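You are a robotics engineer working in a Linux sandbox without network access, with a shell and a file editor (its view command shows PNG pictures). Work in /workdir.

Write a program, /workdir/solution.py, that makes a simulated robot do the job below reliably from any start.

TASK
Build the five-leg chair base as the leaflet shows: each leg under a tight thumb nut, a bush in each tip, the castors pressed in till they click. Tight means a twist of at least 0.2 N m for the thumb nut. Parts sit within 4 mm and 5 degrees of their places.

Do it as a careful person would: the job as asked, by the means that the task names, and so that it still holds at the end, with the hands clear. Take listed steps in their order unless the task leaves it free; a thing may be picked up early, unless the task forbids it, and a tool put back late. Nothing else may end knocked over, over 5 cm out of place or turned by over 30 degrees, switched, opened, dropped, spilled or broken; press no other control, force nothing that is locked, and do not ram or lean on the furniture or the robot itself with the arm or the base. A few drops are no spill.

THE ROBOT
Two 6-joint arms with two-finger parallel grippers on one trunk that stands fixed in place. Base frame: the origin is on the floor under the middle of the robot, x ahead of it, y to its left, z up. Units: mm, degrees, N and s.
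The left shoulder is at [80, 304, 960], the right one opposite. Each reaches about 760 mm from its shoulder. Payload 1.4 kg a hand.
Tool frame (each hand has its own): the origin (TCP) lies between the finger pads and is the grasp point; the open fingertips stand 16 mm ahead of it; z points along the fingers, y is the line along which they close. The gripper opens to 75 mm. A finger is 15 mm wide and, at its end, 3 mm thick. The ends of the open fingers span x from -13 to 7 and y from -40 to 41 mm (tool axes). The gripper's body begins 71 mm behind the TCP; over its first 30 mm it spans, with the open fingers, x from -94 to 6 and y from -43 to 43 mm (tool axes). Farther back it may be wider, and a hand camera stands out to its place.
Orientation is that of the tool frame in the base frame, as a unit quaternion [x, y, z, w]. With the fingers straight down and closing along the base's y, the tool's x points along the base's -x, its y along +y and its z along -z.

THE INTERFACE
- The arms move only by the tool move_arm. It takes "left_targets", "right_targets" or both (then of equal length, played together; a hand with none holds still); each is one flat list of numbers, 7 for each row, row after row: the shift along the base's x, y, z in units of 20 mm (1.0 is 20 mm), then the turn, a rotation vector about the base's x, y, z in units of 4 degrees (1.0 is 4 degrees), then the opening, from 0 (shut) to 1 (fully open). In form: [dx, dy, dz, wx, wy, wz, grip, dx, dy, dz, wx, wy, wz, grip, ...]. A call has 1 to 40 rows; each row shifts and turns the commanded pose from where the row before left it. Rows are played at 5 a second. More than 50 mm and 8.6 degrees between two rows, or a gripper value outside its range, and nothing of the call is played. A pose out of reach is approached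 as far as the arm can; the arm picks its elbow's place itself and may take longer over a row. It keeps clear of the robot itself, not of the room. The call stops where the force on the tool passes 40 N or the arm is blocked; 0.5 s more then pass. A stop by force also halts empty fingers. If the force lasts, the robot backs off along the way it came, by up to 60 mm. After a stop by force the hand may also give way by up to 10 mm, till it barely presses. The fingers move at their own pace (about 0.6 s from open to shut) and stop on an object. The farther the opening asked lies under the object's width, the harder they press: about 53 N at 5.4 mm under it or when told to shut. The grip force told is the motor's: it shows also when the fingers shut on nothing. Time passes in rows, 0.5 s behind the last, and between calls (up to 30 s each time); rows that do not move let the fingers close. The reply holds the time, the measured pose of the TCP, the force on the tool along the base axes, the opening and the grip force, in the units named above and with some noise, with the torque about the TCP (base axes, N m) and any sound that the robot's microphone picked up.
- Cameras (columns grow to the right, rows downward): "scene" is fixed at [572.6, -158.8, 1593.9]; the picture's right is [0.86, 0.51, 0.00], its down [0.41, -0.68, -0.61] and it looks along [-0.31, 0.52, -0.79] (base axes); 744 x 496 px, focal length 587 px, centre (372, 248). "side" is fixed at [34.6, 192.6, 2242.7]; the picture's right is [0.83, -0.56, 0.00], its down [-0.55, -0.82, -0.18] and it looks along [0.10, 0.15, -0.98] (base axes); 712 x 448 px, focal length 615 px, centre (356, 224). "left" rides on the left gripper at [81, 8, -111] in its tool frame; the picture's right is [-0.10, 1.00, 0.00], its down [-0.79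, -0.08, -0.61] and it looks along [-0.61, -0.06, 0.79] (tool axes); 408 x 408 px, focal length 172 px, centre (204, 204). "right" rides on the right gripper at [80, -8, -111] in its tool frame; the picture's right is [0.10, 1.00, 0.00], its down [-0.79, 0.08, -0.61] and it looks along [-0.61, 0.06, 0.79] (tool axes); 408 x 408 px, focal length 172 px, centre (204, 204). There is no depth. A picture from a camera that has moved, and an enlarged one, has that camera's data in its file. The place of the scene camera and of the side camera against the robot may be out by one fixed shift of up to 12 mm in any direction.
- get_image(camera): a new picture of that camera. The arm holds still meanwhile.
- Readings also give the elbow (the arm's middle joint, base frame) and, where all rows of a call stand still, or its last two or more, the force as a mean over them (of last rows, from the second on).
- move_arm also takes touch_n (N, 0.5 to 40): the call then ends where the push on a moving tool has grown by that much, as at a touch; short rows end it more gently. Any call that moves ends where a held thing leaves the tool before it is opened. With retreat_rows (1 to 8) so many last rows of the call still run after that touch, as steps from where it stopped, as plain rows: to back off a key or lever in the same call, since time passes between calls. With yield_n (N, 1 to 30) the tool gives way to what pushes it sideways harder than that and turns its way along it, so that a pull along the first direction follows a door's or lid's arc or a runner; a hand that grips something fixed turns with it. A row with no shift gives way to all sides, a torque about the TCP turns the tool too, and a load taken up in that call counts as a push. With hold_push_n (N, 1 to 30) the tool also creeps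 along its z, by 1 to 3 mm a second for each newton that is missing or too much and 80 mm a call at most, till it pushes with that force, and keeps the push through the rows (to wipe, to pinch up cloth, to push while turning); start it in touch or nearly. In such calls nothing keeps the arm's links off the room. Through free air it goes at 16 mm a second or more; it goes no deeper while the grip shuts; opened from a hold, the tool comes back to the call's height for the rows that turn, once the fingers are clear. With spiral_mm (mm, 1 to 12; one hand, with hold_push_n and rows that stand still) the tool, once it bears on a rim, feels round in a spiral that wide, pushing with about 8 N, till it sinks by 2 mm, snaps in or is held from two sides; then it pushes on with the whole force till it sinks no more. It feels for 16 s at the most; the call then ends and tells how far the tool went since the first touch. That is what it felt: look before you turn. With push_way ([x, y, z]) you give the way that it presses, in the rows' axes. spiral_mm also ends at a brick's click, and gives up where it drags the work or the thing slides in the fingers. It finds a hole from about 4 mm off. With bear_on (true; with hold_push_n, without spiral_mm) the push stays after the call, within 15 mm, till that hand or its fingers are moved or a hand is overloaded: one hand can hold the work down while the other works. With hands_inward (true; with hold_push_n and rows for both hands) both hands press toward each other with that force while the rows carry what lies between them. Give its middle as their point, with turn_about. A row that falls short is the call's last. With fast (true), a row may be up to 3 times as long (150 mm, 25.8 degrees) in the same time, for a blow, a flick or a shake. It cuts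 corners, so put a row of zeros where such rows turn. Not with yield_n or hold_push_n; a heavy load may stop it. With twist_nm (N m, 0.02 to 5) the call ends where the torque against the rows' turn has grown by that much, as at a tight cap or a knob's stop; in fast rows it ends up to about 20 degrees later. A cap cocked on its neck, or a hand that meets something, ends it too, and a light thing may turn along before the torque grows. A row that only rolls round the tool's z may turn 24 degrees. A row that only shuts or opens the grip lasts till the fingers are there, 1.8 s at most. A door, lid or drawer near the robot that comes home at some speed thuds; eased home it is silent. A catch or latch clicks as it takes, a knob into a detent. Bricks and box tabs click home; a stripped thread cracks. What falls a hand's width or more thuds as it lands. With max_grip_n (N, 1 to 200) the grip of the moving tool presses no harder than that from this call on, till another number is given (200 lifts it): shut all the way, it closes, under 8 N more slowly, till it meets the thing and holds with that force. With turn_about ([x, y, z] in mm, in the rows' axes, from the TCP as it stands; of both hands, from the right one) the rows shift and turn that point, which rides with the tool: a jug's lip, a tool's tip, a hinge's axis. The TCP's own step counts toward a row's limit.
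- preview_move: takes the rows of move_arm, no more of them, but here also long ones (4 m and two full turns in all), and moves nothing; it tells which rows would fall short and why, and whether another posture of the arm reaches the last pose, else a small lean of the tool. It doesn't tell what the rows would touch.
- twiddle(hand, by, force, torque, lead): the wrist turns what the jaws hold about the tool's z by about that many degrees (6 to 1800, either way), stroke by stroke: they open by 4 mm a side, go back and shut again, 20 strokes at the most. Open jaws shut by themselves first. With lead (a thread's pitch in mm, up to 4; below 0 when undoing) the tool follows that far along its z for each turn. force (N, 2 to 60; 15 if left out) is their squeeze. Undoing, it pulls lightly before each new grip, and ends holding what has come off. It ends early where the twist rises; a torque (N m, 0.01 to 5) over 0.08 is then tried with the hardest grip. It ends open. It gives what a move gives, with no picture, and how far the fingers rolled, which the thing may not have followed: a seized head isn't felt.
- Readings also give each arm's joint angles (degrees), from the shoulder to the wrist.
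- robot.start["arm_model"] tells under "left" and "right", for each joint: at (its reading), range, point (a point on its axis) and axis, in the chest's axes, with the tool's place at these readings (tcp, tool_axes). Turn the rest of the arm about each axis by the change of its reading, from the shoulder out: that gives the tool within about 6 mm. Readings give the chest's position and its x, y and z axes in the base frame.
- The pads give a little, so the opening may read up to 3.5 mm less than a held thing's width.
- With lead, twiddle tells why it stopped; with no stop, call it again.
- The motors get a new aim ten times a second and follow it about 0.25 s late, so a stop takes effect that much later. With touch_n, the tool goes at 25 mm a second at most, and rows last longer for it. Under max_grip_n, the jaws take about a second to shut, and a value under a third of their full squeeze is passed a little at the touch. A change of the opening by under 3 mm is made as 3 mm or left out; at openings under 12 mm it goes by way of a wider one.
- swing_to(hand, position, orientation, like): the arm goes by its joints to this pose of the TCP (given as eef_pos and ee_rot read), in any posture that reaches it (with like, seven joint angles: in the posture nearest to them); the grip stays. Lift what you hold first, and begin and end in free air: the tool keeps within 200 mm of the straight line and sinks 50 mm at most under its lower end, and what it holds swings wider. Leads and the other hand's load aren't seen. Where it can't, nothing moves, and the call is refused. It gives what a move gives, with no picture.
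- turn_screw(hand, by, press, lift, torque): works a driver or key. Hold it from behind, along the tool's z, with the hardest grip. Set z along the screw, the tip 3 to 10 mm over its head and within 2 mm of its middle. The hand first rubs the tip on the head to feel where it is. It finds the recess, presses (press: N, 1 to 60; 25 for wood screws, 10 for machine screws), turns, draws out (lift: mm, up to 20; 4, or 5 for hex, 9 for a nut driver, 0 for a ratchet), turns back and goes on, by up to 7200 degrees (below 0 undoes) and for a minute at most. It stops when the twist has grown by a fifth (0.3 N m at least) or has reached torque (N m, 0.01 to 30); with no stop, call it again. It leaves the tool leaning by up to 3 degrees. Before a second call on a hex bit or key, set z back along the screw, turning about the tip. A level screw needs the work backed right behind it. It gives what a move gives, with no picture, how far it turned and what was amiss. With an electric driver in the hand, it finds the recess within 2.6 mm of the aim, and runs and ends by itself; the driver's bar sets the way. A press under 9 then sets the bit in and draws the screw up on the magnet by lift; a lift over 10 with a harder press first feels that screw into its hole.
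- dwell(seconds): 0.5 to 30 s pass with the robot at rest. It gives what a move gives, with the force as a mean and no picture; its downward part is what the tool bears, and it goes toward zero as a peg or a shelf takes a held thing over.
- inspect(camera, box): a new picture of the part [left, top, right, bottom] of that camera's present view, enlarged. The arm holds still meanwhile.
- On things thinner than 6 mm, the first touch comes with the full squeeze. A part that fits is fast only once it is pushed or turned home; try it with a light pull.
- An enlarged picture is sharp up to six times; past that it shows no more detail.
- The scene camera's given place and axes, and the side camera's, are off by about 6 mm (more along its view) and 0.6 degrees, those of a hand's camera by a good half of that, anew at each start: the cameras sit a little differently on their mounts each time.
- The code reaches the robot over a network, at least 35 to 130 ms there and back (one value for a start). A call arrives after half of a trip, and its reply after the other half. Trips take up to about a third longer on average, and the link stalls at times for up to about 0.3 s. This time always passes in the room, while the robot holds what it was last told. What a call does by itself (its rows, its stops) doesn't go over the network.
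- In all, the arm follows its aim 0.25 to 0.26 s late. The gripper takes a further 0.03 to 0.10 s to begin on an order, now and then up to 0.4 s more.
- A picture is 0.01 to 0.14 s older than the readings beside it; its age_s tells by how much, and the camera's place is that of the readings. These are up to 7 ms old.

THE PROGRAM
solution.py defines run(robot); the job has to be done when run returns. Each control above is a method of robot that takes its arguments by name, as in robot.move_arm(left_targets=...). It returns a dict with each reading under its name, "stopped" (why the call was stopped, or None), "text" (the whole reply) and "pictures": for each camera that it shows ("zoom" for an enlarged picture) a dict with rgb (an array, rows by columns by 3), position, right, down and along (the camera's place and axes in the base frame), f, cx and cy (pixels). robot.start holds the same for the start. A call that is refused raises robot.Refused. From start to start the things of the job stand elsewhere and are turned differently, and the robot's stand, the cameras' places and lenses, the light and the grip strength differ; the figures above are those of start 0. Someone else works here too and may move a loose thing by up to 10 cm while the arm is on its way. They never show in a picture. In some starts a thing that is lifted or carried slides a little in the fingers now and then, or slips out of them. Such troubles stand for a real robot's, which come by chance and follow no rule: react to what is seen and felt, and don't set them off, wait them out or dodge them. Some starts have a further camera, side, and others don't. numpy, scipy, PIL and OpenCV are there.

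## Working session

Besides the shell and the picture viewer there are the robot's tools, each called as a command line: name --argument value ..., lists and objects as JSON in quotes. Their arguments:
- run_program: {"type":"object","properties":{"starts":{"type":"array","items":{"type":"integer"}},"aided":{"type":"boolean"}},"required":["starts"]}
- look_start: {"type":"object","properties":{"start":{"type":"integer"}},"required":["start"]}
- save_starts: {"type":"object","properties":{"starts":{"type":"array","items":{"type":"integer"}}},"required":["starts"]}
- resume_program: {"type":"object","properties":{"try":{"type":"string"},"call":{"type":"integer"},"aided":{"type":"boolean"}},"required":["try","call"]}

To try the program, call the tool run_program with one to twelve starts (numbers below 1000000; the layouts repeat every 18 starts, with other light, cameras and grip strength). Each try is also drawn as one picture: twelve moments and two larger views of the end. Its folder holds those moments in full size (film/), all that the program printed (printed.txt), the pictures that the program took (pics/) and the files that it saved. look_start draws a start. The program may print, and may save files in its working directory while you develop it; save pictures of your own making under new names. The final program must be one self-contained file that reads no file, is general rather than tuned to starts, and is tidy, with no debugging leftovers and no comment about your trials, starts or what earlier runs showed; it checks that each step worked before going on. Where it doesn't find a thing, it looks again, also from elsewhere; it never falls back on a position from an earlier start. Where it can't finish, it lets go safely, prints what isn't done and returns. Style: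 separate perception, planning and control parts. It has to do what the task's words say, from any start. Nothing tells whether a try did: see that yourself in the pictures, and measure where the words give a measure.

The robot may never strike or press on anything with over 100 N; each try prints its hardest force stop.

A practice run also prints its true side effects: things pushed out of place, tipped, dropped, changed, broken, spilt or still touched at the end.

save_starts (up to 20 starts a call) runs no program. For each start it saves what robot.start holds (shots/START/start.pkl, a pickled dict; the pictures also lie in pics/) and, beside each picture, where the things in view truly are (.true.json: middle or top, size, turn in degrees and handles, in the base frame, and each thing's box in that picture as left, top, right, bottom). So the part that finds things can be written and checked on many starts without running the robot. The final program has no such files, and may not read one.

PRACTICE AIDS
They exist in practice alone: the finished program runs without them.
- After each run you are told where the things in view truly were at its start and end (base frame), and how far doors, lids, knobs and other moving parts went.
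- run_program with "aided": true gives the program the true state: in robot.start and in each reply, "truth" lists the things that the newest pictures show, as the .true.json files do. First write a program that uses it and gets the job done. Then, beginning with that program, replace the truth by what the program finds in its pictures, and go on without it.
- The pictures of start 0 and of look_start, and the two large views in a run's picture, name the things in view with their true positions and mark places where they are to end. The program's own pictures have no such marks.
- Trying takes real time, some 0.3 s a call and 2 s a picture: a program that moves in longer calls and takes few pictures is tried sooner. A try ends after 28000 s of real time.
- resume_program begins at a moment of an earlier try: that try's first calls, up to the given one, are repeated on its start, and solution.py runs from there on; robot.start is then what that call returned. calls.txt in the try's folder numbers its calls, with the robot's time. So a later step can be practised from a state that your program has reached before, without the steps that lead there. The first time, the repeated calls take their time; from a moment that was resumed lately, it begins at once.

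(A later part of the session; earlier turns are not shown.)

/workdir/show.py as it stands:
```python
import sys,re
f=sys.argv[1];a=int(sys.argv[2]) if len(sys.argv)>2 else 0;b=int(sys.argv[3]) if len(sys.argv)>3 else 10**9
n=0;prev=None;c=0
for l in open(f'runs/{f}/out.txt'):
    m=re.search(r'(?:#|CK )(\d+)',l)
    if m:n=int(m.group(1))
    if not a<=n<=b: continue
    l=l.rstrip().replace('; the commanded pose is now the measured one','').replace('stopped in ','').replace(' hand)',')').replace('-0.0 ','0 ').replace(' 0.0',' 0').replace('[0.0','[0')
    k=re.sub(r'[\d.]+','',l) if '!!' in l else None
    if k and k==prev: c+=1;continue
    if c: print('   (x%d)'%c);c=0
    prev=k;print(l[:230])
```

```bash
cd /workdir; for s in 40 49; do echo == $s; python show.py 034_start$s | cut -c1-200 | grep -v "^CK" | grep -v "held #[0-9]* \(0.[789]\|1.0\)"; done
```

```text
== 40
survey #108 8 missing [0, 0, 0, 0] weak ['castor [ 509 -175  805] t116 104/0.68']
  lower #114 [0 0 -0.1 0.1 0.3 0.2]
hub [-36.0 6.0 0] [-29.2 7.9 0 0 0 0.7] 3,-1/500,806 14,-6/498,808 17,-9/496,808 15,-11/492,808 15,-9/485,808 15,-10/476,808 13,-8/468,808 1,-2/471,807 2,-1/471,807
  lower #133 [-0.1 -0.6 0.4 0 0.3 -0.1]
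hub [-6.0 6.0 0] [0 0.1 0 0 0 -0.0] 2,-1/471,807 12,-8/471,808 2,-3/471,807 2,-1/472,807
  lower #147 [-0.1 0.5 -0.3 0.2 0.2 0.1]
hub [-6.0 6.0 0] [-0.9 0.8 0 0 0 -0.1] 2,0/471,806 16,-6/471,808 15,-8/468,807 1,-3/470,807 3,-2/470,807
MOVE Pick leg [551 548 760] t0 121/0.96 c6 l t20 J5+19 J6+57 el38 op43
  recheck #159 True 0.99 [1.5 0.4 0 0 0 -0.1]
  lower #166 [-1.7 -0.4 1.1 0.2 0.3 0.2]
  grasp w24.5/24.8 [-0.5 0 -0.1 0 0.2 -0.0]
  dest 1 [367. 210. 775.] t0 l t21 J5+7 J6+15 el128
  peck #179 h23.2 [0.3 -0.1 0.1 -0.1 -0.0] Fz-2
  sink #183 h2.2 [-0.1 -0.6 0.2 0.2 -0.0] Fz10
  occupant #188 leg 1 0.84 home [-0.2 0.5 0.2 0.4 0.3 0.4]
MOVE Pick leg [615 547 760] t0 135/0.94 c24 l t50 J5+48 J6+61 el30 op43
  recheck #191 False 0.94 [-3.6 -6.2 0 0 0 3.5]
PRINT #191 trouble: the leg is not where it was
survey #203 1 missing [0, 0, 0, 0] weak ['castor [ 509 -175  805] t116 104/0.68']
MOVE Pick leg [487 548 760] t0 134/0.96 c13 l t10 J5+9 J6+51 el60 op43
  recheck #206 True 0.97 [-1.3 -0.1 0 0 0 0.1]
  lower #213 [0.2 -0.7 -1.6 0 0.7 -0.2]
  grasp w24.8/24.8 [-1.1 0 -2.3 0 0 -0.0]
  dest None [354.  62. 749.] t0 l t11 J5-10 J6-72 el106
  lower #225 [-0.7 -0.3 0.7 -0.4 0.4 0.2]
  recheck #230 True 0.99 [2.3 2.1 0 0 0 0.1]
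MOVE Pick leg [356  63 761] t1 134/0.99 c2 l t9 J5+10 J6+105 el105 op43
  recheck #233 True 0.99 [0 -1.1 0 0 0 -0.3]
  lower #235 [-0.6 1.6 -0.2 0.3 0.2 0]
  grasp w24.5/24.8 [1.5 0 0.4 0 0.1 0]
  dest 3 [582. 143. 775.] t0 l t10 J5-2 J6-19 el62
  peck #255 h26.8 [-0.9 0 0.1 0.8 0] Fz1
  sink #261 h0.2 [0.2 -0.7 -0.3 -0.3 1.5] Fz3
  occupant #267 leg 3 0.90 home [0.2 -0.3 0.7 0.2 0 1.2]
MOVE Pick nut [637 -73 760] t0 84/0.84 c16 r t40 J5+27 J6+39 el52 op44
  recheck #271 True 0.82 [0.6 0.4 0 0 0 0]
  lower #275 [1.1 -0.2 1.2 0.3 0.1 0.1]
  grasp w25.5/26.2 [2.2 0 0.4 0 -0.2 -0.0]
  held #279 0.59 [-0.3 0.1 -0.3 0 -0.9 0]
  dest None [330. 122. 749.] t0 r t39 J5+1 J6+3 el109
  held #282 0.67 [-0.1 0 0.2 0.1 0.3 -0.1]
  lower #287 [1.2 -0.2 0.8 0 0.3 0]
  recheck #292 True 0.83 [-1.5 -0.3 0 0 0 0]
MOVE Pick nut [330 121 761] t0 84/0.83 c0 l t0 J5+0 J6+31 el115 op44
  recheck #296 False 0.83 [-0.9 3.4 0 0 0 0]
PRINT #296 trouble: the nut is not where it was
survey #308 1 missing [0, 0, 0, 0] weak ['castor [ 509 -175  805] t116 104/0.68']
MOVE Pick nut [336  42 758] t2 84/0.80 c1 l t2 J5+1 J6+10 el98 op44
  recheck #311 True 0.93 [0.9 0.8 0 0 0 0]
  lower #315 [-0.3 0.8 -1.0 0.6 0.3 -0.0]
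  grasp w25.2/26.2 [-1.3 0 -1.8 0 -0.6 0]
  dest 3 [534. 179. 797.] t0 l t0 J5+1 J6+93 el72
  peck #327 h7.4 [-0.6 0.7 -0.6 0.4 0.2] Fz2
  strokes 0.10 08 07 08 07 07 08 0.13 07 07 0.10 0.15 0.17
  tighten 09/27 0.36/27 0.40/25 0.52/22
  occupant #388 nut 3 0.82 home [0.2 0 -0.3 0 0.1 0]
MOVE Pick bush [649 -26 768] t0 87/0.76 c2 r t40 J5-2 J6+0 el48 op42
  recheck #392 True 0.87 [1.4 1.3 0 0 0 0]
  lower #395 [0.2 -0.2 0.7 0.2 0.3 0.2]
  grasp w22.0/24.1 [0.5 0 0.5 0 -0.2 0]
  dest None [330. 122. 749.] t0 r t40 J5+0 J6+3 el110
  lower #414 [5.4 -2.2 1.4 0.1 -0.2 -0.5]
  recheck #419 True 0.90 [0.4 -0.6 0 0 0 0]
MOVE Drag nut [768 -30 751] t0 63/0.70 c-1 r t64 J5+6 J6-83 el30 op0
  recheck #422 True 0.82 [0.1 2.1 0 0 0 0]
  recheck #430 False 0.82 [-0.1 -2.1 0 0 0 0]
PRINT #430 trouble: the nut did not follow the fingers
survey #442 1 missing [0, 0, 0, 0] weak ['castor [ 509 -175  805] t116 104/0.68', 'nut [771 -29 751] t0 50/0.59']
MOVE Drag nut [771 -29 751] t0 50/0.59 c5 r t64 J5+6 J6-83 el27 op0
  recheck #445 True 0.77 [0.3 1.4 0 0 0 0]
  recheck #452 False 0.77 [-3.7 1.3 0 0 0 0]
PRINT #452 trouble: the nut did not follow the fingers
survey #464 1 missing [0, 0, 0, 0] weak ['castor [ 509 -175  805] t116 104/0.68']
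MOVE Drag nut [754 -25 754] t90 69/0.72 c-30 r t68 J5+7 J6-83 el31 op0
  recheck #467 True 0.74 [-0.3 1.4 0 0 0 -0.1]
  recheck #475 True 0.72 [-4.4 18.7 2.7 -5.9 -89.9 5.9]
MOVE Drag nut [729 -46 745] t180 71/0.72 c-25 r t52 J5+6 J6-82 el37 op0
  recheck #478 True 0.74 [0 2.6 0 0 0 0]
  recheck #486 True 0.74 [1.3 0.2 0 0 0 -3.0]
MOVE Drag nut [735 -93 745] t180 71/0.74 c-28 r t52 J5+5 J6-53 el33 op0
  recheck #489 True 0.69 [-0.5 4.2 1.1 -2.0 2.4 0.5]
  recheck #496 False 0.69 [0 0 0 0 0 0]
PRINT #496 trouble: the nut did not follow the fingers
survey #508 1 missing [0, 0, 0, 0] weak ['castor [ 509 -175  805] t116 104/0.68', 'nut [ 725 -139  745] t180 54/0.68']
MOVE Pick castor [ 708 -188  776] t35 130/0.78 c12 r t46 J5+2 J6+1 el54 op67
  recheck #511 True 0.76 [-0.3 -0.1 0.5 0.1 -0.3 -0.1]
  lower #513 [0.2 -1.8 1.1 0.3 0.1 -0.2]
  grasp w50.4/48.6 [2.3 0 0.8 0 1.7 -0.0]
  held #517 0.29 [10.1 3.8 -8.7 -3.6 5.9 -1.9]
PRINT #517 trouble: the castor does not show in the fingers
  held #522 0.32 [8.1 3.6 -8.4 -3.5 3.5 -1.1]
  dest None [390.  86. 767.] t47 r t59 J5+8 J6+9 el133
  held #525 0.28 [-1.6 2.7 -1.0 -3.0 -1.1 0.7]
  lower #528 [-0.7 0.1 0.5 -0.2 0.1 0]
  recheck #533 True 0.63 [-3.2 3.9 -0.8 0.3 1.7 -0.1]
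survey #542 1 missing [0, 0, 0, 0] weak ['castor [ 509 -175  805] t116 104/0.68', 'castor [363  65 776] t46 130/0.63']
MOVE Drag nut [ 725 -139  745] t180 73/0.76 c-26 r t42 J5-1 J6+91 el38 op0
  recheck #545 True 0.67 [-0.1 0.3 0 0 0 0]
  recheck #556 False 0.67 [-4.5 2.9 0 0 0 0]
PRINT #556 trouble: the nut did not follow the fingers
survey #568 1 missing [0, 0, 0, 0] weak ['castor [ 509 -175  805] t116 104/0.68', 'castor [363  65 776] t46 130/0.63']
PRINT #568 capped
PRINT #569 not done: 3 of the 5 places lack their leg
PRINT #569 not done: 4 of the 5 places lack their nut
PRINT #569 not done: 5 of the 5 places lack their bush
PRINT #569 not done: 5 of the 5 places lack their castor
END t1041 cpu131
== 49
survey #108 8 missing [0, 0, 0, 0] weak ['nut [727 -42 749] t0 58/0.64']
  lower #114 [-0.3 0.5 0.9 0.4 0.2 0.1]
hub [-60.0 48.0 0] [-62.0 47.7 0 0 0 -1.9] 2,0/501,794 15,-7/500,794 15,-10/495,794 16,-9/487,794 14,-8/482,794 14,-7/478,794 14,-9/471,794 15,-10/465,794 14,-10/460,794 13,-9/454,794 14,-7/449,794 13
MOVE Pick leg [526 536 758] t0 122/0.84 c14 l t30 J5+27 J6+60 el38 op43
  recheck #136 True 0.86 [3.6 5.5 20.4 0.5 179.5 -0.9]
  grasp w42.9/24.8 replan
MOVE Pick leg [590 536 758] t0 148/0.88 c19 l t41 J5+30 J6+52 el37 op43
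  recheck #139 True 0.83 [1.0 1.5 0 0 0 -0.0]
  lower #144 [-3.0 -1.2 0.7 -0.2 0.4 0.2]
  grasp w24.6/24.8 [3.2 0 4.6 0 0 -0.0]
  held #149 0.44 [-1.2 -0.4 -3.2 0.3 -0.2 -1.0]
PRINT #149 trouble: the leg does not show in the fingers
  held #155 0.47 [-1.0 -0.4 -3.7 0.4 0 -0.8]
  dest None [437.  37. 747.] t0 l t40 J5+29 J6+39 el91
  lower #164 [-0.3 0.8 0 -0.3 0.2 0]
  recheck #169 True 0.88 [0.1 -0.1 0 0 0 -0.0]
survey #178 1 missing [0, 0, 0, 0] weak ['nut [727 -42 749] t0 58/0.64', 'leg [462 536 758] t0 104/0.67']
MOVE Pick leg [437  38 758] t0 148/0.88 c4 l t10 J5+5 J6+39 el48 op43
  recheck #181 True 0.86 [0.9 0 0 0 0 -0.1]
  lower #188 [0.2 1.1 -2.1 -0.1 0.6 0.4]
  grasp w24.6/24.8 [0.3 0 -1.8 0 -0.6 0]
  dest 4 [311. 243. 773.] t0 l t9 J5-0 J6+3 el117
  peck #201 h33.9 [0.2 0.5 0.5 0.2 -0.0] Fz4
  peck #211 h26.9 [2.4 -0.6 0.1 0 -0.1] Fz-0
  sink #214 h7.1 [1.3 -0.7 0.2 0.1 -0.1] Fz8
  occupant #219 leg 4 0.75 home [0.4 -0.1 0.6 -0.1 0.1 0]
MOVE Pick leg [462 536 758] t0 104/0.67 c13 l t10 J5+7 J6+51 el43 op43
  recheck #222 True 0.79 [1.2 -0.9 0 0 0 -0.1]
  lower #232 [-2.5 -0.3 -0.9 -0.6 -0.1 0.2]
  grasp w24.6/24.8 [-0.2 0 1.0 0 -0.6 0]
  dest None [306. 398. 747.] t0 l t9 J5-10 J6-74 el126
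  lower #244 [-0.4 2.1 0.9 -0.2 0.3 0.4]
  recheck #249 True 0.87 [-0.1 0.4 -0.6 1.1 -0.3 0]
MOVE Pick leg [305 400 758] t1 116/0.87 c1 l t11 J5+10 J6+103 el126 op43
  recheck #252 True 0.80 [-0.6 0.6 -1.3 -0.8 -0.3 0]
  lower #255 [-0.2 0.9 0.3 0.4 0.4 -0.0]
  grasp w24.6/24.8 [1.3 0 0.6 0 0.5 0]
  dest 1 [525. 165. 773.] t0 l t10 J5-6 J6-28 el69
  peck #277 h26.7 [-0.2 0.1 0.1 0.7 0.1] Fz0
  sink #281 h4.5 [1.2 0.2 0 -0.3 0.2] Fz5
  occupant #287 leg 1 0.65 home [-0.2 0.7 1.1 0 0.2 -0.1]
MOVE Pick nut [ 575 -108  758] t0 83/0.79 c14 r t30 J5+10 J6+17 el64 op44
  recheck #291 True 0.90 [0.1 -0.3 0 0 0 0]
  lower #294 [0 -0.1 -1.1 0.1 0.5 0.3]
  grasp w25.8/26.2 [-0.2 0 -0.6 0 -0.4 0]
  dest None [353.   1. 747.] t0 r t29 J5-1 J6-2 el113
  lower #305 [0.5 -1.2 0.3 0 0.3 -0.7]
  recheck #310 True 0.89 [0.1 0.6 0 0 0 0]
MOVE Pick nut [354   1 758] t0 83/0.89 c0 l t0 J5-2 J6+48 el75 op44
  recheck #314 True 0.82 [0.9 2.6 0 0 0 9.0]
  grasp w44.4/26.2 replan
MOVE Pick nut [354   3 758] t0 83/0.82 c0 l t0 J5-2 J6+42 el74 op44
  recheck #317 True 0.82 [-0.4 0.3 0 0 0 0]
  lower #321 [0.2 0.9 0.9 -0.3 0.4 0.6]
  grasp w25.2/26.2 [0.4 0 1.1 0 -0.4 -0.0]
  dest 1 [476. 205. 795.] t0 l t0 J5-1 J6+84 el75
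  peck #346 h7.0 [-0.3 0.7 0.2 0.7 -0.1] Fz1
  strokes 08 09 0.10 0.12 08 09 09 0.12 09 05 09 0.24
  tighten -0.08/23 0.25/22 0.36/21 0.45/18 0.57/14
  occupant #404 nut 1 0.76 home [-0.1 -0.2 0.1 -0.2 0.1 0]
MOVE Pick bush [644 -82 766] t0 92/0.80 c2 r t50 J5+18 J6+14 el63 op42
  recheck #408 True 0.81 [0.5 0.1 0 0 0 0]
  lower #416 [0.6 -0.8 0.5 0.5 0.3 0.3]
  grasp w21.9/24.1 [-0.1 0 -0.2 0 -0.4 0]
  dest None [314.  -2. 755.] t77 r t28 J5+21 J6-55 el59
  lower #429 [1.4 1.5 1.1 0.7 0.1 -0.3]
  recheck #434 True 0.92 [1.0 1.0 0 0 0 -5.1]
MOVE Pick castor [ 635 -189  802] t1 145/0.81 c1 r t29 J5+5 J6+8 el41 op67
  recheck #437 True 0.92 [-1.3 0.1 1.3 0.4 1.5 -0.0]
  lower #442 [0.4 0.2 1.1 -0.6 0.1 0.1]
  grasp w48.6/48.6 [2.2 0 3.8 0 -0.2 0]
  dest None [437. -23. 764.] t47 r t23 J5+21 J6-83 el57
  lower #456 [0.7 0.4 2.0 -0.3 0.4 0.1]
  recheck #461 True 0.91 [-0.7 -0.2 0.5 0.7 -0.2 -0.1]
MOVE Drag nut [727 -42 749] t0 58/0.64 c-19 r t62 J5+4 J6-90 el30 op0
  recheck #464 True 0.77 [0.3 3.2 0 0 0 0]
  recheck #472 True 0.90 [24.3 14.4 13.3 115.8 21.6 -115.8]
MOVE Drag nut [713 -49 751] t90 69/0.90 c-29 r t57 J5+3 J6-101 el39 op0
  recheck #475 True 0.86 [-0.5 1.3 0 0 0 0.1]
  recheck #482 True 0.58 [14.7 4.8 0 0 0 -24.7]
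MOVE Pick nut [713 -70 751] t90 79/0.58 c52 r t53 J5-2 J6-18 el28 op44
  recheck #485 True 0.81 [-0.9 -3.3 0.8 0.1 0.3 -9.4]
  grasp w44.4/26.2 replan
MOVE Pick bush [ 709 -108  750] t77 63/0.73 c32 r t50 J5+7 J6+12 el33 op35
  recheck #488 True 0.84 [-5.3 -2.1 0 0 0 -0.1]
  lower #494 [-1.2 2.2 -1.4 -0.7 0.5 -0.3]
  grasp w23.1/24.1 [0.1 0 1.7 0 -5.8 0]
  dest None [319.  70. 772.] t132 r t15 J5-0 J6-104 el101
  lower #505 [1.3 0.1 0.2 0.7 -0.2 -0.4]
  recheck #510 True 0.93 [-23.7 6.0 -3.8 -25.1 -41.4 -25.0]
MOVE Pick nut [712 -71 752] t90 79/0.81 c43 r t53 J5+5 J6+18 el29 op44
  recheck #514 True 0.88 [0.3 2.3 0 0 0 0.9]
  lower #518 [5.1 1.1 -1.1 0.2 -0.8 -0.4]
  grasp w27.3/26.2 [8.1 0 -2.2 0 1.2 0]
  dest None [721. -63. 761.] t96 r t60 J5+2 J6-31 el41
PRINT #531 trouble: the hand met something on its way down
  dest None [349. -67. 756.] t54 r t15 J5-2 J6+10 el109
  lower #542 [1.2 -0.5 1.0 0.3 -0.6 -0.3]
  recheck #547 True 0.82 [6.9 0.4 -10.7 -11.1 53.9 -20.9]
survey #556 1 missing [0, 0, 0, 0] weak []
MOVE Pick nut [357 -67 758] t0 79/0.82 c0 l t0 J5-1 J6-86 el61 op44
  recheck #560 True 0.82 [-0.7 0.2 0 0 0 0]
  lower #567 [-1.0 1.0 -0.4 -0.9 0.1 0.3]
  grasp w25.8/26.2 [0.3 0 -0.2 0 0.8 0]
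  dest 4 [373. 242. 795.] t0 l t1 J5+0 J6+86 el113
  peck #579 h7.3 [0.1 0.2 -0.3 1.0 -0.4] Fz2
  strokes 0.10 0.11 0.11 09 0.13 0.12 09 0.10 08 04 0.10 0.16 0.22
  tighten -0.06/22 0.17/21 0.27/20 0.35/16 0.46/13 0.53/9
  occupant #642 nut 4 0.83 home [-0.8 0 2.2 -0.1 -0.4 0]
MOVE Pick bush [309  17 760] t77 92/0.92 c6 l t47 J5-21 J6-23 el141 op42
  recheck #645 True 0.90 [-0.5 0.7 0 0 0 0.5]
  lower #651 [-0.7 -0.3 1.0 -0.3 0.7 0.3]
  grasp w22.8/24.1 [0.9 0 0.6 0 0 -0.0]
  dest 4 [244. 245. 779.] t0 l t30 J5+9 J6-23 el109
  held #661 0.35 [1.5 -0.6 -0.6 0 -0.2 0]
PRINT #661 trouble: the bush does not show in the fingers
  dest None [305.   2. 747.] t0 l t29 J5+23 J6-58 el70
  lower #678 [0.7 -0.9 0.8 -0.3 -1.1 1.1]
  recheck #683 True 0.81 [-0.8 -0.6 0 0 0 0]
  occupant #686 bush 4 0.26 home [-0.4 0.3 -0.2 -0.5 -0.3 -0.0]
  occupant #689 bush 4 0.25 home [-0.3 0 -0.8 0.5 -0.3 0]
survey #698 1 missing [0, 0, 0, 0] weak []
MOVE Pick bush [305   0 767] t1 92/0.81 c0 l t1 J5-1 J6+26 el86 op42
  recheck #701 True 0.75 [-0.3 1.0 0 0 0 0]
  lower #703 [-0.8 -0.1 0.6 0.3 0 0.2]
  grasp w22.8/24.1 [-1.1 0 0.8 0 -0.1 0]
  dest 4 [243. 245. 779.] t0 l t1 J5-0 J6+46 el140
  peck #724 h18.2 [1.8 -0.6 0.1 -0.2 -0.1] Fz5
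  peck #747 h18.5 [0.5 -1.8 -0.4 -0.3 0.6] Fz1
  peck #756 h19.4 [4.1 1.3 0.2 -0.2 0.1] Fz9
  peck #777 h19.5 [-1.1 3.8 0.1 -0.2 0.7] Fz1
  peck #794 h19.2 [3.7 -1.8 -0.2 -0.4 0.1] Fz7
  peck #808 h9.7 [-0.8 -1.7 0.5 -0.5 0.2] Fz9
  sink #810 h7.4 [-1.3 -1.4 0.1 0.2 -0.0] Fz12
  occupant #815 bush 4 0.76 home [-1.1 -0.7 1.9 0.8 -0.9 0]
MOVE Drag bush [296  76 750] t180 100/0.93 c-43 l t30 J5-2 J6-25 el134 op0
  recheck #818 True 0.89 [0.8 -11.4 0 0 0 0]
MOVE Drag bush [297  64 750] t180 103/0.89 c-43 l t30 J5-2 J6-34 el133 op0
  recheck #821 True 0.89 [-0.2 0.1 0 0 0 -6.0]
  recheck #828 False 0.89 [-3.8 3.4 0 0 0 0]
PRINT #828 trouble: the bush did not follow the fingers
survey #840 1 missing [0, 0, 0, 0] weak ['bush [248  80 750] t77 44/0.58']
MOVE Pick bush [248  80 750] t77 44/0.58 c27 r t17 J5-14 J6+43 el47 op42
  recheck #844 True 0.83 [0.2 -4.7 2.8 8.9 0.7 3.2]
  grasp w42.0/24.1 replan
MOVE Pick bush [248  75 753] t77 63/0.83 c22 r t17 J5-14 J6+42 el49 op42
  recheck #847 True 0.65 [-0.2 0 0 0 0 -0.1]
  lower #852 [0.2 -3.0 1.0 -0.6 -0.3 -0.4]
  !! move_arm #853 None ['heard: thud']
PRINT #853 trouble: the fingers missed the bush
survey #865 1 missing [0, 0, 1, 0] weak ['nut [372 -43 760] t4 57/0.64']
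survey #874 1 missing [0, 0, 0, 0] weak ['nut [292 -66 758] t0 64/0.63', 'castor [412   0 776] t47 98/0.63', 'bush [400 182 797] t77 29/0.55']
MOVE Pick bush [400 182 797] t77 29/0.55 c14 l t37 J5+0 J6-2 el135 op42
  recheck #877 False 0.55 [-9.0 -1.4 0 0 0 9.5]
PRINT #877 trouble: the bush is not where it was
survey #889 1 missing [0, 0, 0, 0] weak ['nut [292 -66 758] t0 64/0.63', 'castor [412   0 776] t47 98/0.63']
MOVE Pick bush [244 264 750] t77 33/0.84 c18 l t39 J5-40 J6-86 el156 op42
  recheck #892 False 0.84 [3.0 -8.2 0 0 0 4.6]
PRINT #892 trouble: the bush is not where it was
survey #904 1 missing [0, 0, 1, 0] weak ['nut [292 -66 758] t0 64/0.63', 'castor [412   0 776] t47 98/0.63']
survey #913 1 missing [0, 0, 1, 0] weak ['nut [292 -66 758] t0 64/0.63', 'castor [412   0 776] t47 98/0.63']
PRINT #913 capped
PRINT #914 not done: 3 of the 5 places lack their leg
PRINT #914 not done: 3 of the 5 places lack their nut
PRINT #914 not done: 4 of the 5 places lack their bush
PRINT #914 not done: 5 of the 5 places lack their castor
END t1666 cpu226
```

```bash
cd /workdir; for s in 51 52; do echo == $s; python show.py 034_start$s | cut -c1-200 | grep -v "^CK" | grep -v "held #[0-9]* \(0.[789]\|1.0\)" | grep -v "recheck.*True 0.[89]" | grep -v "^  grasp w2[2-5]"; done
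```

```text
== 51
survey #108 8 missing [0, 0, 0, 0] weak ['castor [ 716 -169  760] t58 99/0.63']
  lower #116 [0.4 -0.4 0.8 -0.7 0.4 0]
hub [-60.0 60.0 0] [-57.8 55.3 0 0 0 0.2] 0,0/499,799 15,-7/497,799 16,-6/496,798 14,-6/492,799 14,-9/486,799 14,-8/480,799 17,-8/475,799 14,-8/471,799 16,-8/467,799 15,-8/464,799 15,-8/459,799 14,-8/
MOVE Pick leg [528 537 754] t0 95/0.75 c15 l t20 J5+19 J6-112 el39 op43
  lower #151 [4.3 1.5 0.2 -0.3 0.6 0.1]
  held #156 0.49 [-1.3 0.5 0 -1.4 -0.8 -0.1]
  dest None [308.  98. 743.] t0 l t20 J5+17 J6-61 el106
  held #160 0.46 [-2.5 -0.4 -0.4 -0.2 0.5 0.1]
  lower #170 [6.3 -8.3 0.1 0.2 0.2 -0.2]
  recheck #175 True 0.76 [2.8 -0.3 0 0 0 -0.1]
MOVE Pick leg [317  90 754] t0 95/0.76 c1 l t10 J5-10 J6-76 el117 op43
  grasp w43.5/24.8 replan
MOVE Pick leg [319  99 754] t0 147/0.99 c1 l t10 J5-10 J6-78 el117 op43
  lower #183 [1.8 0.8 0.6 0.3 0.3 -0.0]
  dest 4 [532. 179. 769.] t0 l t10 J5-5 J6-25 el66
  peck #216 h22.5 [-0.6 0 0.1 0.3 0] Fz-1
  sink #221 h0 [0.1 0.8 0.5 -0.3 1.1] Fz3
  occupant #227 leg 4 0.91 home [0.1 -0.5 0.8 0.2 0.1 0.9]
MOVE Pick leg [591 537 754] t0 117/0.76 c19 l t36 J5+17 J6+39 el37 op43
  lower #236 [2.8 0.4 0.5 0.2 -0.9 -0.1]
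  dest 2 [318. 249. 769.] t0 l t36 J5+6 J6+7 el146
  peck #275 h23.8 [-0.7 -0.5 0.3 0.6 -0.2] Fz3
  sink #280 h3.6 [0 -1.2 0.4 0 -0.4] Fz12
  occupant #285 leg 2 0.89 home [-0.3 -0.2 0.1 0 0.1 -0.1]
MOVE Pick nut [637 -37 754] t0 84/0.81 c15 r t40 J5+9 J6+12 el49 op44
  lower #294 [0.2 -1.2 0.1 0.3 0.2 0.3]
  held #298 0.66 [0.9 0.1 0 0.1 -0.1 0.4]
  dest None [308.  98. 743.] t0 r t40 J5+1 J6+1 el114
  lower #306 [-0.1 -1.1 0.2 0.2 0.8 0.3]
MOVE Pick nut [307  97 754] t1 84/0.85 c0 l t1 J5-1 J6+17 el105 op44
  lower #317 [-0.4 -1.7 1.1 -0.1 0 -0.7]
  dest 4 [484. 214. 791.] t0 l t0 J5-0 J6+87 el72
  peck #340 h8.5 [-0.2 -0.3 0.6 0.4 -1.0] Fz3
  strokes 0.10 08 08 09 08 0.11 0.11 0.14 0.12 05 0.10 0.22
  tighten 01/25 0.33/24 0.43/23 0.50/20 0.60/17
  occupant #398 nut 4 0.85 home [-0.3 0.2 -0.8 -0.1 0.1 -0.0]
MOVE Pick castor [ 716 -169  760] t58 99/0.63 c9 r t52 J5-17 J6-4 el51 op67
  grasp w67.0/48.6 replan
MOVE Pick castor [ 715 -170  760] t67 180/0.92 c10 r t43 J5-2 J6-16 el35 op67
  lower #412 [-0.3 -1.0 -2.5 0.4 -0.1 0.4]
  grasp w49.7/48.6 [-0.5 0 -1.9 0 0.9 0]
  dest None [291.  33. 761.] t47 r t61 J5+1 J6-2 el142
  lower #423 [0.6 0.1 0.3 0.5 0 -0.0]
MOVE Drag nut [ 750 -136  745] t0 64/0.76 c-33 r t57 J5+7 J6-74 el37 op0
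  recheck #439 False 0.80 [1.8 3.9 0 0 0 0]
PRINT #439 trouble: the nut did not follow the fingers
survey #451 1 missing [0, 0, 0, 0] weak []
MOVE Drag nut [ 737 -127  747] t90 70/0.78 c-34 r t51 J5+5 J6-94 el42 op0
  recheck #454 True 0.77 [-0.4 0.6 -0.7 3.7 1.0 0.8]
  recheck #461 False 0.77 [-5.8 0.6 0 0 0 -12.6]
PRINT #461 trouble: the nut did not follow the fingers
survey #473 1 missing [0, 0, 0, 0] weak []
MOVE Drag nut [ 723 -131  747] t90 74/0.80 c-31 r t45 J5-0 J6+101 el42 op0
  recheck #476 True 0.72 [0.1 0.5 0 0 0 -0.8]
  recheck #489 False 0.72 [7.8 -6.7 0 0 0 -0.4]
PRINT #489 trouble: the nut did not follow the fingers
survey #501 1 missing [0, 0, 0, 0] weak []
MOVE Pick nut [ 700 -145  745] t0 78/0.80 c31 r t41 J5+10 J6+26 el38 op37
  lower #514 [0.5 -0.2 -1.2 -0.2 0.2 -0.0]
  held #518 0.60 [-0.4 -0.2 0.3 0.2 -0.2 -0.2]
  dest None [464.  51. 743.] t0 r t40 J5-1 J6-0 el94
  lower #524 [-1.0 0.6 0.1 -0.7 0.4 -0.3]
MOVE Pick nut [463  50 754] t1 81/0.87 c0 l t1 J5-1 J6-88 el57 op44
  lower #539 [-1.2 0.3 0.3 -0.7 0.1 0.2]
  dest 2 [379. 247. 791.] t0 l t2 J5+2 J6+91 el111
  peck #559 h7.7 [-0.3 -0.4 -0.4 1.0 -0.2] Fz2
  strokes 0.10 09 0.11 0.11 0.11 0.11 0.11 0.12 0.13 09 08 0.20 0.15 0.18
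  tighten 06/24 0.36/24 0.33/23 0.39/20 0.30/15 0.47/11 0.56/6
  occupant #630 nut 2 0.87 home [-0.1 -0.1 0.3 0 0.1 -0.0]
MOVE Pick bush [ 502 -124  762] t0 84/0.85 c9 r t30 J5+31 J6+108 el55 op42
  lower #640 [2.4 0.1 0.7 0.6 0.5 -0.4]
  dest 2 [248. 248. 775.] t0 r t29 J5-0 J6-1 el51
  peck #663 h5.2 [-0.9 -1.5 -0.1 0.5 0.1] Fz2
  sink #665 h4.3 [-0.1 -2.3 0.3 0.4 0] Fz4
  occupant #670 bush 2 0.89 home [0.2 -0.4 0.5 0.2 0.1 0]
MOVE Pick bush [ 579 -142  762] t0 74/0.78 c22 r t12 J5+7 J6-61 el43 op42
  recheck #673 False 0.78 [-0.4 -0.8 0 0 0 0]
PRINT #673 trouble: the bush is not where it was
survey #685 1 missing [0, 0, 0, 0] weak []
MOVE Pick bush [ 579 -142  762] t0 73/0.78 c41 r t50 J5+52 J6+92 el24 op35
PRINT #700 trouble: the hand met something on its way down
survey #712 1 missing [0, 0, 0, 0] weak ['castor [ 488 -188  799] t83 119/0.67', 'bush [ 571 -147  762] t0 60/0.66', 'castor [ 563 -195  797] t4 106/0.65']
MOVE Pick bush [ 434 -133  762] t0 84/0.82 c9 l t30 J5-20 J6-38 el43 op42
  lower #720 [-1.6 0.4 1.0 0.4 -0.4 0.5]
  dest 4 [590. 136. 775.] t0 l t29 J5-2 J6-5 el58
  peck #743 h14.3 [-0.3 0.1 -0.3 0.3 -0.1] Fz6
  peck #774 h17.0 [4.9 -0.6 -0.5 -0.3 -0.1] Fz1
  peck #799 h16.1 [-2.4 1.7 -0.2 0 -0.0] Fz2
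  peck #822 h7.5 [0.8 3.4 -0.3 0.2 0.2] Fz1
  sink #825 h3.8 [0.2 2.5 -0.3 0.1 0.1] Fz7
  occupant #830 bush 4 0.85 home [-0.2 0 0.4 0 -0.1 -0.0]
MOVE Pick castor [307  64 770] t47 192/0.93 c12 l t17 J5-17 J6+85 el112 op67
  lower #839 [0.5 -0.5 -0.3 -1.1 0.3 0.5]
  grasp w48.3/48.6 [-0.9 0 0.1 0 -1.1 0]
  dest None [275. 155. 761.] t47 l t18 J5-4 J6+8 el91
  lower #849 [0.6 -0.2 1.0 0 -0.2 0.7]
MOVE Pick castor [301 148 771] t35 194/0.92 c12 l t5 J5-1 J6+10 el109 op67
  lower #859 [-0.6 0.1 0.2 0.2 0.5 0.3]
  grasp w48.3/48.6 [-0.7 0 0.4 0 -0.5 0]
  dest 4 [590. 140. 797.] t0 l t30 J5-11 J6-20 el42
PRINT #881 trouble: the hub is not where it was
  dest None [278. 127. 761.] t47 l t16 J5-1 J6+1 el86
  lower #895 [1.1 -1.6 0.4 0.8 0.7 -0.2]
  occupant #903 castor 4 0.12 NOT [-0.2 0.1 15.2 0 -0.6 -34.2]
  occupant #906 castor 4 09 NOT [-0.1 0 9.3 0.2 0.1 113.9]
  occupant #909 bush 4 0.88 home [-0.3 -0.1 0.5 -0.1 -0.4 0]
survey #918 1 missing [0, 0, 0, 0] weak ['castor [ 488 -188  799] t83 119/0.67', 'bush [ 571 -147  762] t0 60/0.66', 'castor [ 563 -195  797] t4 106/0.65']
MOVE Pick castor [302 109 768] t36 196/0.90 c12 l t6 J5-1 J6+5 el102 op67
  grasp w67.0/48.6 replan
MOVE Pick castor [302 118 770] t35 196/0.93 c12 l t5 J5-1 J6+3 el104 op67
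  lower #931 [-0.3 0.5 -0.3 0.4 0.3 0.3]
  grasp w48.3/48.6 [-0.7 0 0 0 -0.6 0]
  dest 4 [591. 140. 797.] t0 l t30 J5-12 J6-21 el42
PRINT #947 trouble: the leg does not show under the castor
  dest None [278. 163. 761.] t47 l t17 J5+0 J6-3 el92
  lower #962 [0.3 0.2 -0.4 0.5 0.3 -0.4]
  occupant #970 castor 4 09 NOT [0 0.1 4.6 0.2 0.9 174.9]
  occupant #973 castor 4 09 NOT [-0.2 -0.3 4.8 -0.4 -1.4 107.0]
  occupant #976 bush 4 0.88 home [0 -0.3 0.6 0 0 -0.0]
survey #985 1 missing [0, 0, 0, 0] weak ['castor [ 488 -188  799] t83 119/0.67', 'bush [ 571 -147  762] t0 60/0.66', 'castor [ 563 -195  797] t4 106/0.65']
PRINT #985 capped
PRINT #986 not done: 3 of the 5 places lack their leg
PRINT #986 not done: 3 of the 5 places lack their nut
PRINT #986 not done: 3 of the 5 places lack their bush
PRINT #986 not done: 5 of the 5 places lack their castor
END t1719 cpu186
== 52
survey #105 8 missing [0, 0, 0, 0] weak []
  lower #110 [0.1 0.9 -0.5 0.3 0.1 0.3]
hub [-108.0 54.0 0] [-105.1 53.3 0 0 0 -3.2] 0,-0/549,800 18,-5/547,800 16,-7/546,800 6,-8/546,800 15,-8/542,800 18,-8/528,800 18,-8/515,800 18,-7/501,800 16,-8/488,800 15,-8/472,800 15,-8/456,800 15,
MOVE Pick leg [587 504 754] t0 104/0.96 c28 l t50 J5+51 J6+73 el28 op43
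  lower #136 [-0.8 -2.4 0.5 0.5 0.1 -0.1]
  held #141 0.64 [0.3 -0.3 -1.0 0.3 0 -0.9]
  dest None [453.   4. 743.] t0 l t51 J5+51 J6+70 el77
  held #145 0.69 [0.6 0.3 -0.9 0.1 0 -0.3]
  lower #154 [0.1 0.3 -0.3 -0.3 -0.2 -0.1]
MOVE Pick leg [454   5 754] t0 104/0.87 c3 l t10 J5-6 J6-114 el37 op43
  lower #167 [0.2 1.2 -0.2 -0.1 0.1 0.3]
  dest 2 [541. 137. 769.] t0 l t10 J5-1 J6-17 el66
  peck #204 h34.5 [-2.5 0.1 0.4 0.6 0.1] Fz3
  peck #247 h35.7 [-4.4 1.4 0.6 0.4 -0.4] Fz4
  peck #265 h34.6 [1.6 -2.3 -0.1 -0.8 0] Fz0
  peck #286 h34.5 [1.2 0.9 0 -0.2 -0.2] Fz3
  peck #322 h34.9 [-2.2 -2.0 0.6 -0.2 -0.2] Fz1
  peck #369 h34.9 [-4.0 3.8 0.5 -0.1 -0.2] Fz5
  peck #393 h34.1 [3.8 -3.6 0.3 0 -0.1] Fz2
  peck #437 h42.1 [-18.9 8.2 0 0.2 -2.4] Fz-1
PRINT #438 trouble: the leg does not find its way in
  held #444 0.67 [0.8 1.3 0.7 -0.6 0.4 -2.6]
  dest None [453.   4. 743.] t0 l t13 J5+14 J6+64 el70
  lower #457 [2.7 -4.4 -0.3 -0.9 -0.3 0]
  recheck #462 True 0.76 [1.0 -1.4 0 0 0 0.1]
  occupant #466 leg 2 0.18 home [-1.1 -0.5 -1.7 0.1 0 -1.3]
  occupant #470 leg 2 0.26 NOT [-1.1 2.4 0.5 -0.4 -0.2 0.6]
survey #479 1 missing [0, 0, 0, 0] weak []
MOVE Pick leg [454   2 758] t2 145/0.76 c8 l t11 J5+13 J6+65 el60 op43
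  recheck #482 True 0.76 [1.3 -1.0 0 0 0 0.1]
  lower #489 [1.7 -2.7 -1.7 -0.7 -0.1 -0.2]
  dest 2 [541. 137. 769.] t0 l t10 J5-1 J6-16 el55
  peck #517 h25.3 [-0.7 2.1 0.9 1.3 -0.1] Fz-1
  sink #520 h0.5 [-0.3 1.3 0 -0.1 -0.0] Fz3
  occupant #526 leg 2 0.93 home [-0.6 -0.2 0.8 0.4 0.2 -0.0]
MOVE Pick leg [651 504 754] t0 112/0.98 c26 l t28 J5+16 J6-108 el38 op43
  lower #535 [-0.4 0 -1.1 0.6 -0.5 0.2]
  dest None [453.   4. 743.] t0 l t21 J5-17 J6+77 el38
  lower #554 [0.9 0.3 1.3 -0.2 0.4 0.2]
MOVE Pick leg [454   5 755] t0 112/0.99 c4 l t0 J5+2 J6-85 el55 op43
  lower #567 [2.4 -0.3 -2.4 0.1 -0.1 0.2]
  dest 0 [331. 220. 769.] t0 l t1 J5+3 J6+14 el106
  peck #593 h27.0 [1.9 -0.2 -0.3 -0.4 0.1] Fz1
  peck #615 h28.3 [3.1 0.1 -0.2 0 0] Fz1
  peck #632 h33.0 [-2.7 -0.6 0.2 0.2 -0.4] Fz4
  peck #648 h33.6 [0.5 2.6 -0.3 -0.1 0.2] Fz3
  peck #657 h33.7 [0.2 -2.4 -0.3 -0.3 0.2] Fz4
  peck #670 h33.0 [5.9 0.2 0 -0.2 0.2] Fz0
  peck #694 h33.1 [-4.0 -0.8 -0.2 -0.7 -0.1] Fz0
  peck #713 h25.3 [1.9 -1.9 -0.1 -0.1 0] Fz-3
  sink #719 h16.6 [2.4 -2.6 -0.2 0 -2.3] Fz9
PRINT #719 trouble: the leg does not sink into its channel
  occupant #727 leg 0 0.46 home [1.1 -0.7 -0.6 0.1 0.1 -0.6]
  occupant #731 leg 0 0.36 home [-0.8 -0.2 2.2 -0.3 0.9 -1.6]
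survey #740 1 missing [1, 0, 0, 0] weak []
survey #749 1 missing [1, 0, 0, 0] weak []
MOVE Pick leg [468 482 754] t0 165/0.98 c3 l t0 J5+3 J6-93 el86 op43
  lower #758 [-1.1 -0.4 -0.4 -0.8 0.5 0.3]
  dest 0 [330. 219. 769.] t0 l t2 J5+2 J6+15 el106
  peck #779 h39.4 [4.6 -0.9 -0.4 -1.0 -0.1] Fz1
  peck #789 h32.1 [-2.9 -0.9 -0.7 -0.1 -0.1] Fz1
  peck #803 h23.0 [1.5 0.5 0 0.4 0.1] Fz1
  sink #808 h21.3 [1.7 0.1 -0.3 0.1 -1.0] Fz13
PRINT #808 trouble: the leg does not sink into its channel
  occupant #816 leg 0 0.49 home [0.4 0.3 -0.5 0 -0.6 -0.6]
  occupant #820 leg 0 0.34 NOT [-0.9 1.5 2.3 -0.2 0.9 -0.2]
survey #829 1 missing [2, 0, 0, 0] weak []
survey #838 1 missing [2, 0, 0, 0] weak []
MOVE Pick leg [395 503 754] t0 117/0.98 c3 l t0 J5+3 J6+54 el83 op43
  lower #844 [-0.6 -1.4 -1.1 -0.4 0.5 0.5]
  dest 0 [331. 219. 769.] t0 l t0 J5+3 J6+15 el105
  peck #866 h43.5 [0.7 -0.5 -0.4 0.3 -0.1] Fz2
  peck #885 h43.9 [-3.2 0 -0.6 0.1 -0.0] Fz7
  peck #904 h43.5 [-1.4 -1.2 -0.3 0.8 -0.3] Fz7
  peck #923 h43.7 [0.2 1.0 -0.8 0 0.3] Fz8
  peck #939 h44.0 [0.4 0.6 0.2 0.1 0.1] Fz7
  peck #954 h44.1 [-0.6 -1.4 -0.6 -1.0 -0.1] Fz6
  peck #969 h44.3 [-0.4 -2.7 -0.6 -0.2 -0.1] Fz2
PRINT #975 trouble: the leg has slid in the fingers
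  held #981 0.28 [-4.6 -1.4 -2.8 -0.1 1.8 0.3]
  dest None [391. 484. 743.] t0 l t11 J5+3 J6+5 el94
  lower #996 [3.9 1.9 3.9 0.3 -0.9 0.6]
  recheck #1001 True 1.00 [1.3 0 -3.1 -0.3 0.9 -0.5]
  occupant #1005 leg 0 0.56 home [0.8 0.3 -0.2 0.1 0.2 0.2]
survey #1014 1 missing [1, 0, 0, 0] weak []
survey #1023 1 missing [0, 0, 0, 0] weak []
MOVE Pick leg [331 203 802] t5 110/0.94 c2 l t5 J5+8 J6+30 el101 op43
  lower #1028 [-0.6 0.8 -0.3 0.1 0.6 0.3]
  dest None [488. 364. 743.] t0 l t1 J5+4 J6+76 el76
  lower #1041 [-0.8 -0.3 1.1 0.2 0.5 -0.2]
MOVE Pick nut [ 579 -101  754] t0 86/0.84 c13 r t20 J5+19 J6-108 el49 op44
  lower #1053 [-0.2 0.2 1.0 -0.3 0.2 -0.0]
  dest None [369. -20. 743.] t0 r t23 J5-17 J6+41 el57
  lower #1063 [-2.7 1.2 -0.1 -0.5 0 0.6]
MOVE Pick nut [363 -19 754] t1 86/0.86 c0 l t1 J5+3 J6-37 el65 op44
  lower #1077 [-2.0 0.8 -1.1 0.9 0.3 -0.3]
  dest 2 [494. 175. 791.] t0 l t0 J5+3 J6+96 el73
  peck #1093 h6.7 [-0.5 0.6 0.2 0.2 -0.0] Fz2
  strokes 06 06 08 0.10 0.12 08 0.11 05 0.10 09 09 0.15 0.16
  tighten 02/32 0.32/32 0.35/30 0.45/27 0.47/24 0.39/18 0.36/12 0.68/7
  occupant #1161 nut 2 0.91 home [0.1 0 -0.2 0 0.1 -0.0]
MOVE Pick nut [ 727 -119  754] t0 81/0.81 c18 r t50 J5+13 J6+9 el36 op44
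  recheck #1165 True 0.74 [0.3 -0.1 0 0 0 -9.0]
  grasp w44.4/26.2 replan
MOVE Pick nut [ 728 -119  754] t0 81/0.74 c20 r t50 J5+8 J6+4 el40 op44
  recheck #1168 True 0.76 [0.5 -0.1 0 0 0 0]
  lower #1180 [2.9 2.5 0.1 0.1 0 0.2]
  held #1184 0.69 [-0.5 -0.1 -3.6 0.4 6.1 -0.5]
  dest None [369. -20. 743.] t0 r t56 J5-4 J6-4 el145
  held #1187 0.69 [-0.1 0.1 0.2 0 -0.4 -0.0]
  lower #1197 [2.5 4.2 0 -0.3 0.5 0.1]
MOVE Pick nut [372 -14 754] t1 81/0.83 c0 l t1 J5+2 J6-97 el82 op44
  lower #1213 [-1.9 1.7 -1.1 1.1 1.1 0.1]
  grasp w26.0/26.2 [0.6 0 -1.5 0 0.4 0]
  dest 0 [391. 216. 791.] t0 l t2 J5+4 J6+99 el114
  peck #1241 h7.3 [-0.4 0.7 0 0.5 0.5] Fz3
  strokes 08 06 09 09 0.11 0.12 0.10 0.10 09 09 0.10 0.10 08 0.12
  tighten 05/31 0.29/31 0.27/28 0.33/25 0.43/21 0.52/17
  occupant #1311 nut 0 0.88 home [0 -0.1 0.1 0.1 0.1 -0.0]
MOVE Pick bush [ 655 -120  762] t0 85/0.75 c8 r t30 J5+1 J6-1 el32 op42
  lower #1320 [-1.1 -0.5 -9.1 0.1 0.4 0]
  dest None [369. -20. 743.] t0 r t29 J5-2 J6-5 el121
  lower #1331 [1.7 1.0 1.1 -0.6 0.6 -0.7]
MOVE Pick bush [370 -22 763] t1 97/0.86 c0 l t1 J5+2 J6+88 el75 op42
  lower #1343 [1.3 0.1 0.1 0.1 0.1 0.1]
  dest 0 [261. 223. 775.] t0 l t1 J5+3 J6+20 el132
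  peck #1357 h8.4 [0.4 0.2 -0.1 -0.1 0.3] Fz4
  sink #1358 h8.1 [0.6 0.3 -0.1 -0.1 0.4] Fz11
  occupant #1363 bush 0 0.87 home [-0.3 0.3 0.4 -0.1 -0.1 -0.0]
MOVE Pick bush [696 -74 762] t0 91/0.79 c16 r t50 J5+4 J6+1 el54 op42
  lower #1379 [0.8 -1.5 -0.5 0.3 0.1 0.1]
  grasp w21.9/24.1 [0.9 0 -0.4 0 0 0]
  dest 2 [595.  93. 775.] t0 r t50 J5-0 J6-2 el61
  peck #1398 h6.1 [-0.2 -4.0 -0.2 0.6 -0.4] Fz3
  sink #1399 h6.2 [1.3 -4.0 0.4 -0.4 -0.4] Fz4
  occupant #1404 bush 2 0.93 home [-0.1 -0.2 0.5 0 0 0]
MOVE Pick castor [ 549 -221  799] t88 112/0.73 c54 r t8 J5+1 J6+5 el54 op67
  grasp w66.9/48.6 replan
MOVE Pick castor [ 548 -222  799] t76 151/0.89 c44 r t56 J5+8 J6+5 el125 op67
  recheck #1410 True 0.69 [-61.3 0.1 22.6 59.9 -4.1 166.9]
  grasp w66.9/48.6 replan
MOVE Pick castor [ 548 -223  800] t115 151/0.69 c56 r t5 J5+0 J6+8 el44 op67
  recheck #1413 True 0.72 [60.3 -1.7 -23.1 -63.2 2.1 -166.9]
  grasp w66.9/48.6 replan
MOVE Pick castor [ 548 -223  800] t74 151/0.72 c42 r t54 J5+10 J6+5 el124 op67
  recheck #1416 True 0.77 [0.2 0.9 0.1 0.6 -0.3 0.1]
  lower #1419 [0.2 2.1 0.5 0.1 -0.3 0.1]
  grasp w48.3/48.6 [1.7 0 0.4 0 0.5 0]
  dest None [348.  -8. 767.] t15 r t34 J5-29 J6+50 el62
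  lower #1428 [1.8 0.1 0 -0.2 -0.8 -0.1]
MOVE Pick castor [376 -16 769] t67 169/0.92 c28 l t23 J5+4 J6+7 el98 op67
  lower #1445 [2.3 2.5 -0.1 -0.2 1.4 0.2]
  grasp w48.3/48.6 [-0.2 0 0.1 0 -1.0 0]
  dest None [343. 544. 761.] t47 l t41 J5+7 J6+9 el136
  lower #1459 [-2.4 0.3 0.8 0 -0.3 0.2]
MOVE Pick castor [361 565 770] t47 175/0.94 c14 l t7 J5+1 J6+7 el72 op67
  lower #1472 [-1.3 1.6 -0.2 -0.7 -1.2 0.7]
  grasp w48.5/48.6 [0.6 0 0 0 0.5 0]
  dest 2 [596.  89. 797.] t0 l t41 J5-12 J6-13 el66
  peck #1511 h20.7 [7.3 0.8 -0.8 -1.3 0.3] Fz1
PRINT #1521 trouble: the castor has slid in the fingers
  dest None [386. 585. 761.] t47 l t3 J5+0 J6-59 el73
  lower #1539 [-6.5 12.6 -0.1 -0.2 -0.7 1.6]
  occupant #1547 castor 2 0.15 NOT [0.1 -0.3 1.3 0.2 -1.4 -107.3]
  occupant #1550 castor 2 0.12 NOT [-0.1 0.2 2.6 0.1 0.4 108.7]
  occupant #1553 bush 2 0.86 home [0.1 -0.1 0.7 -0.1 0.3 0]
survey #1562 1 missing [0, 0, 0, 0] weak []
PRINT #1562 capped
PRINT #1563 not done: 3 of the 5 places lack their leg
PRINT #1563 not done: 3 of the 5 places lack their nut
PRINT #1563 not done: 3 of the 5 places lack their bush
PRINT #1563 not done: 5 of the 5 places lack their castor
END t2321 cpu230
```

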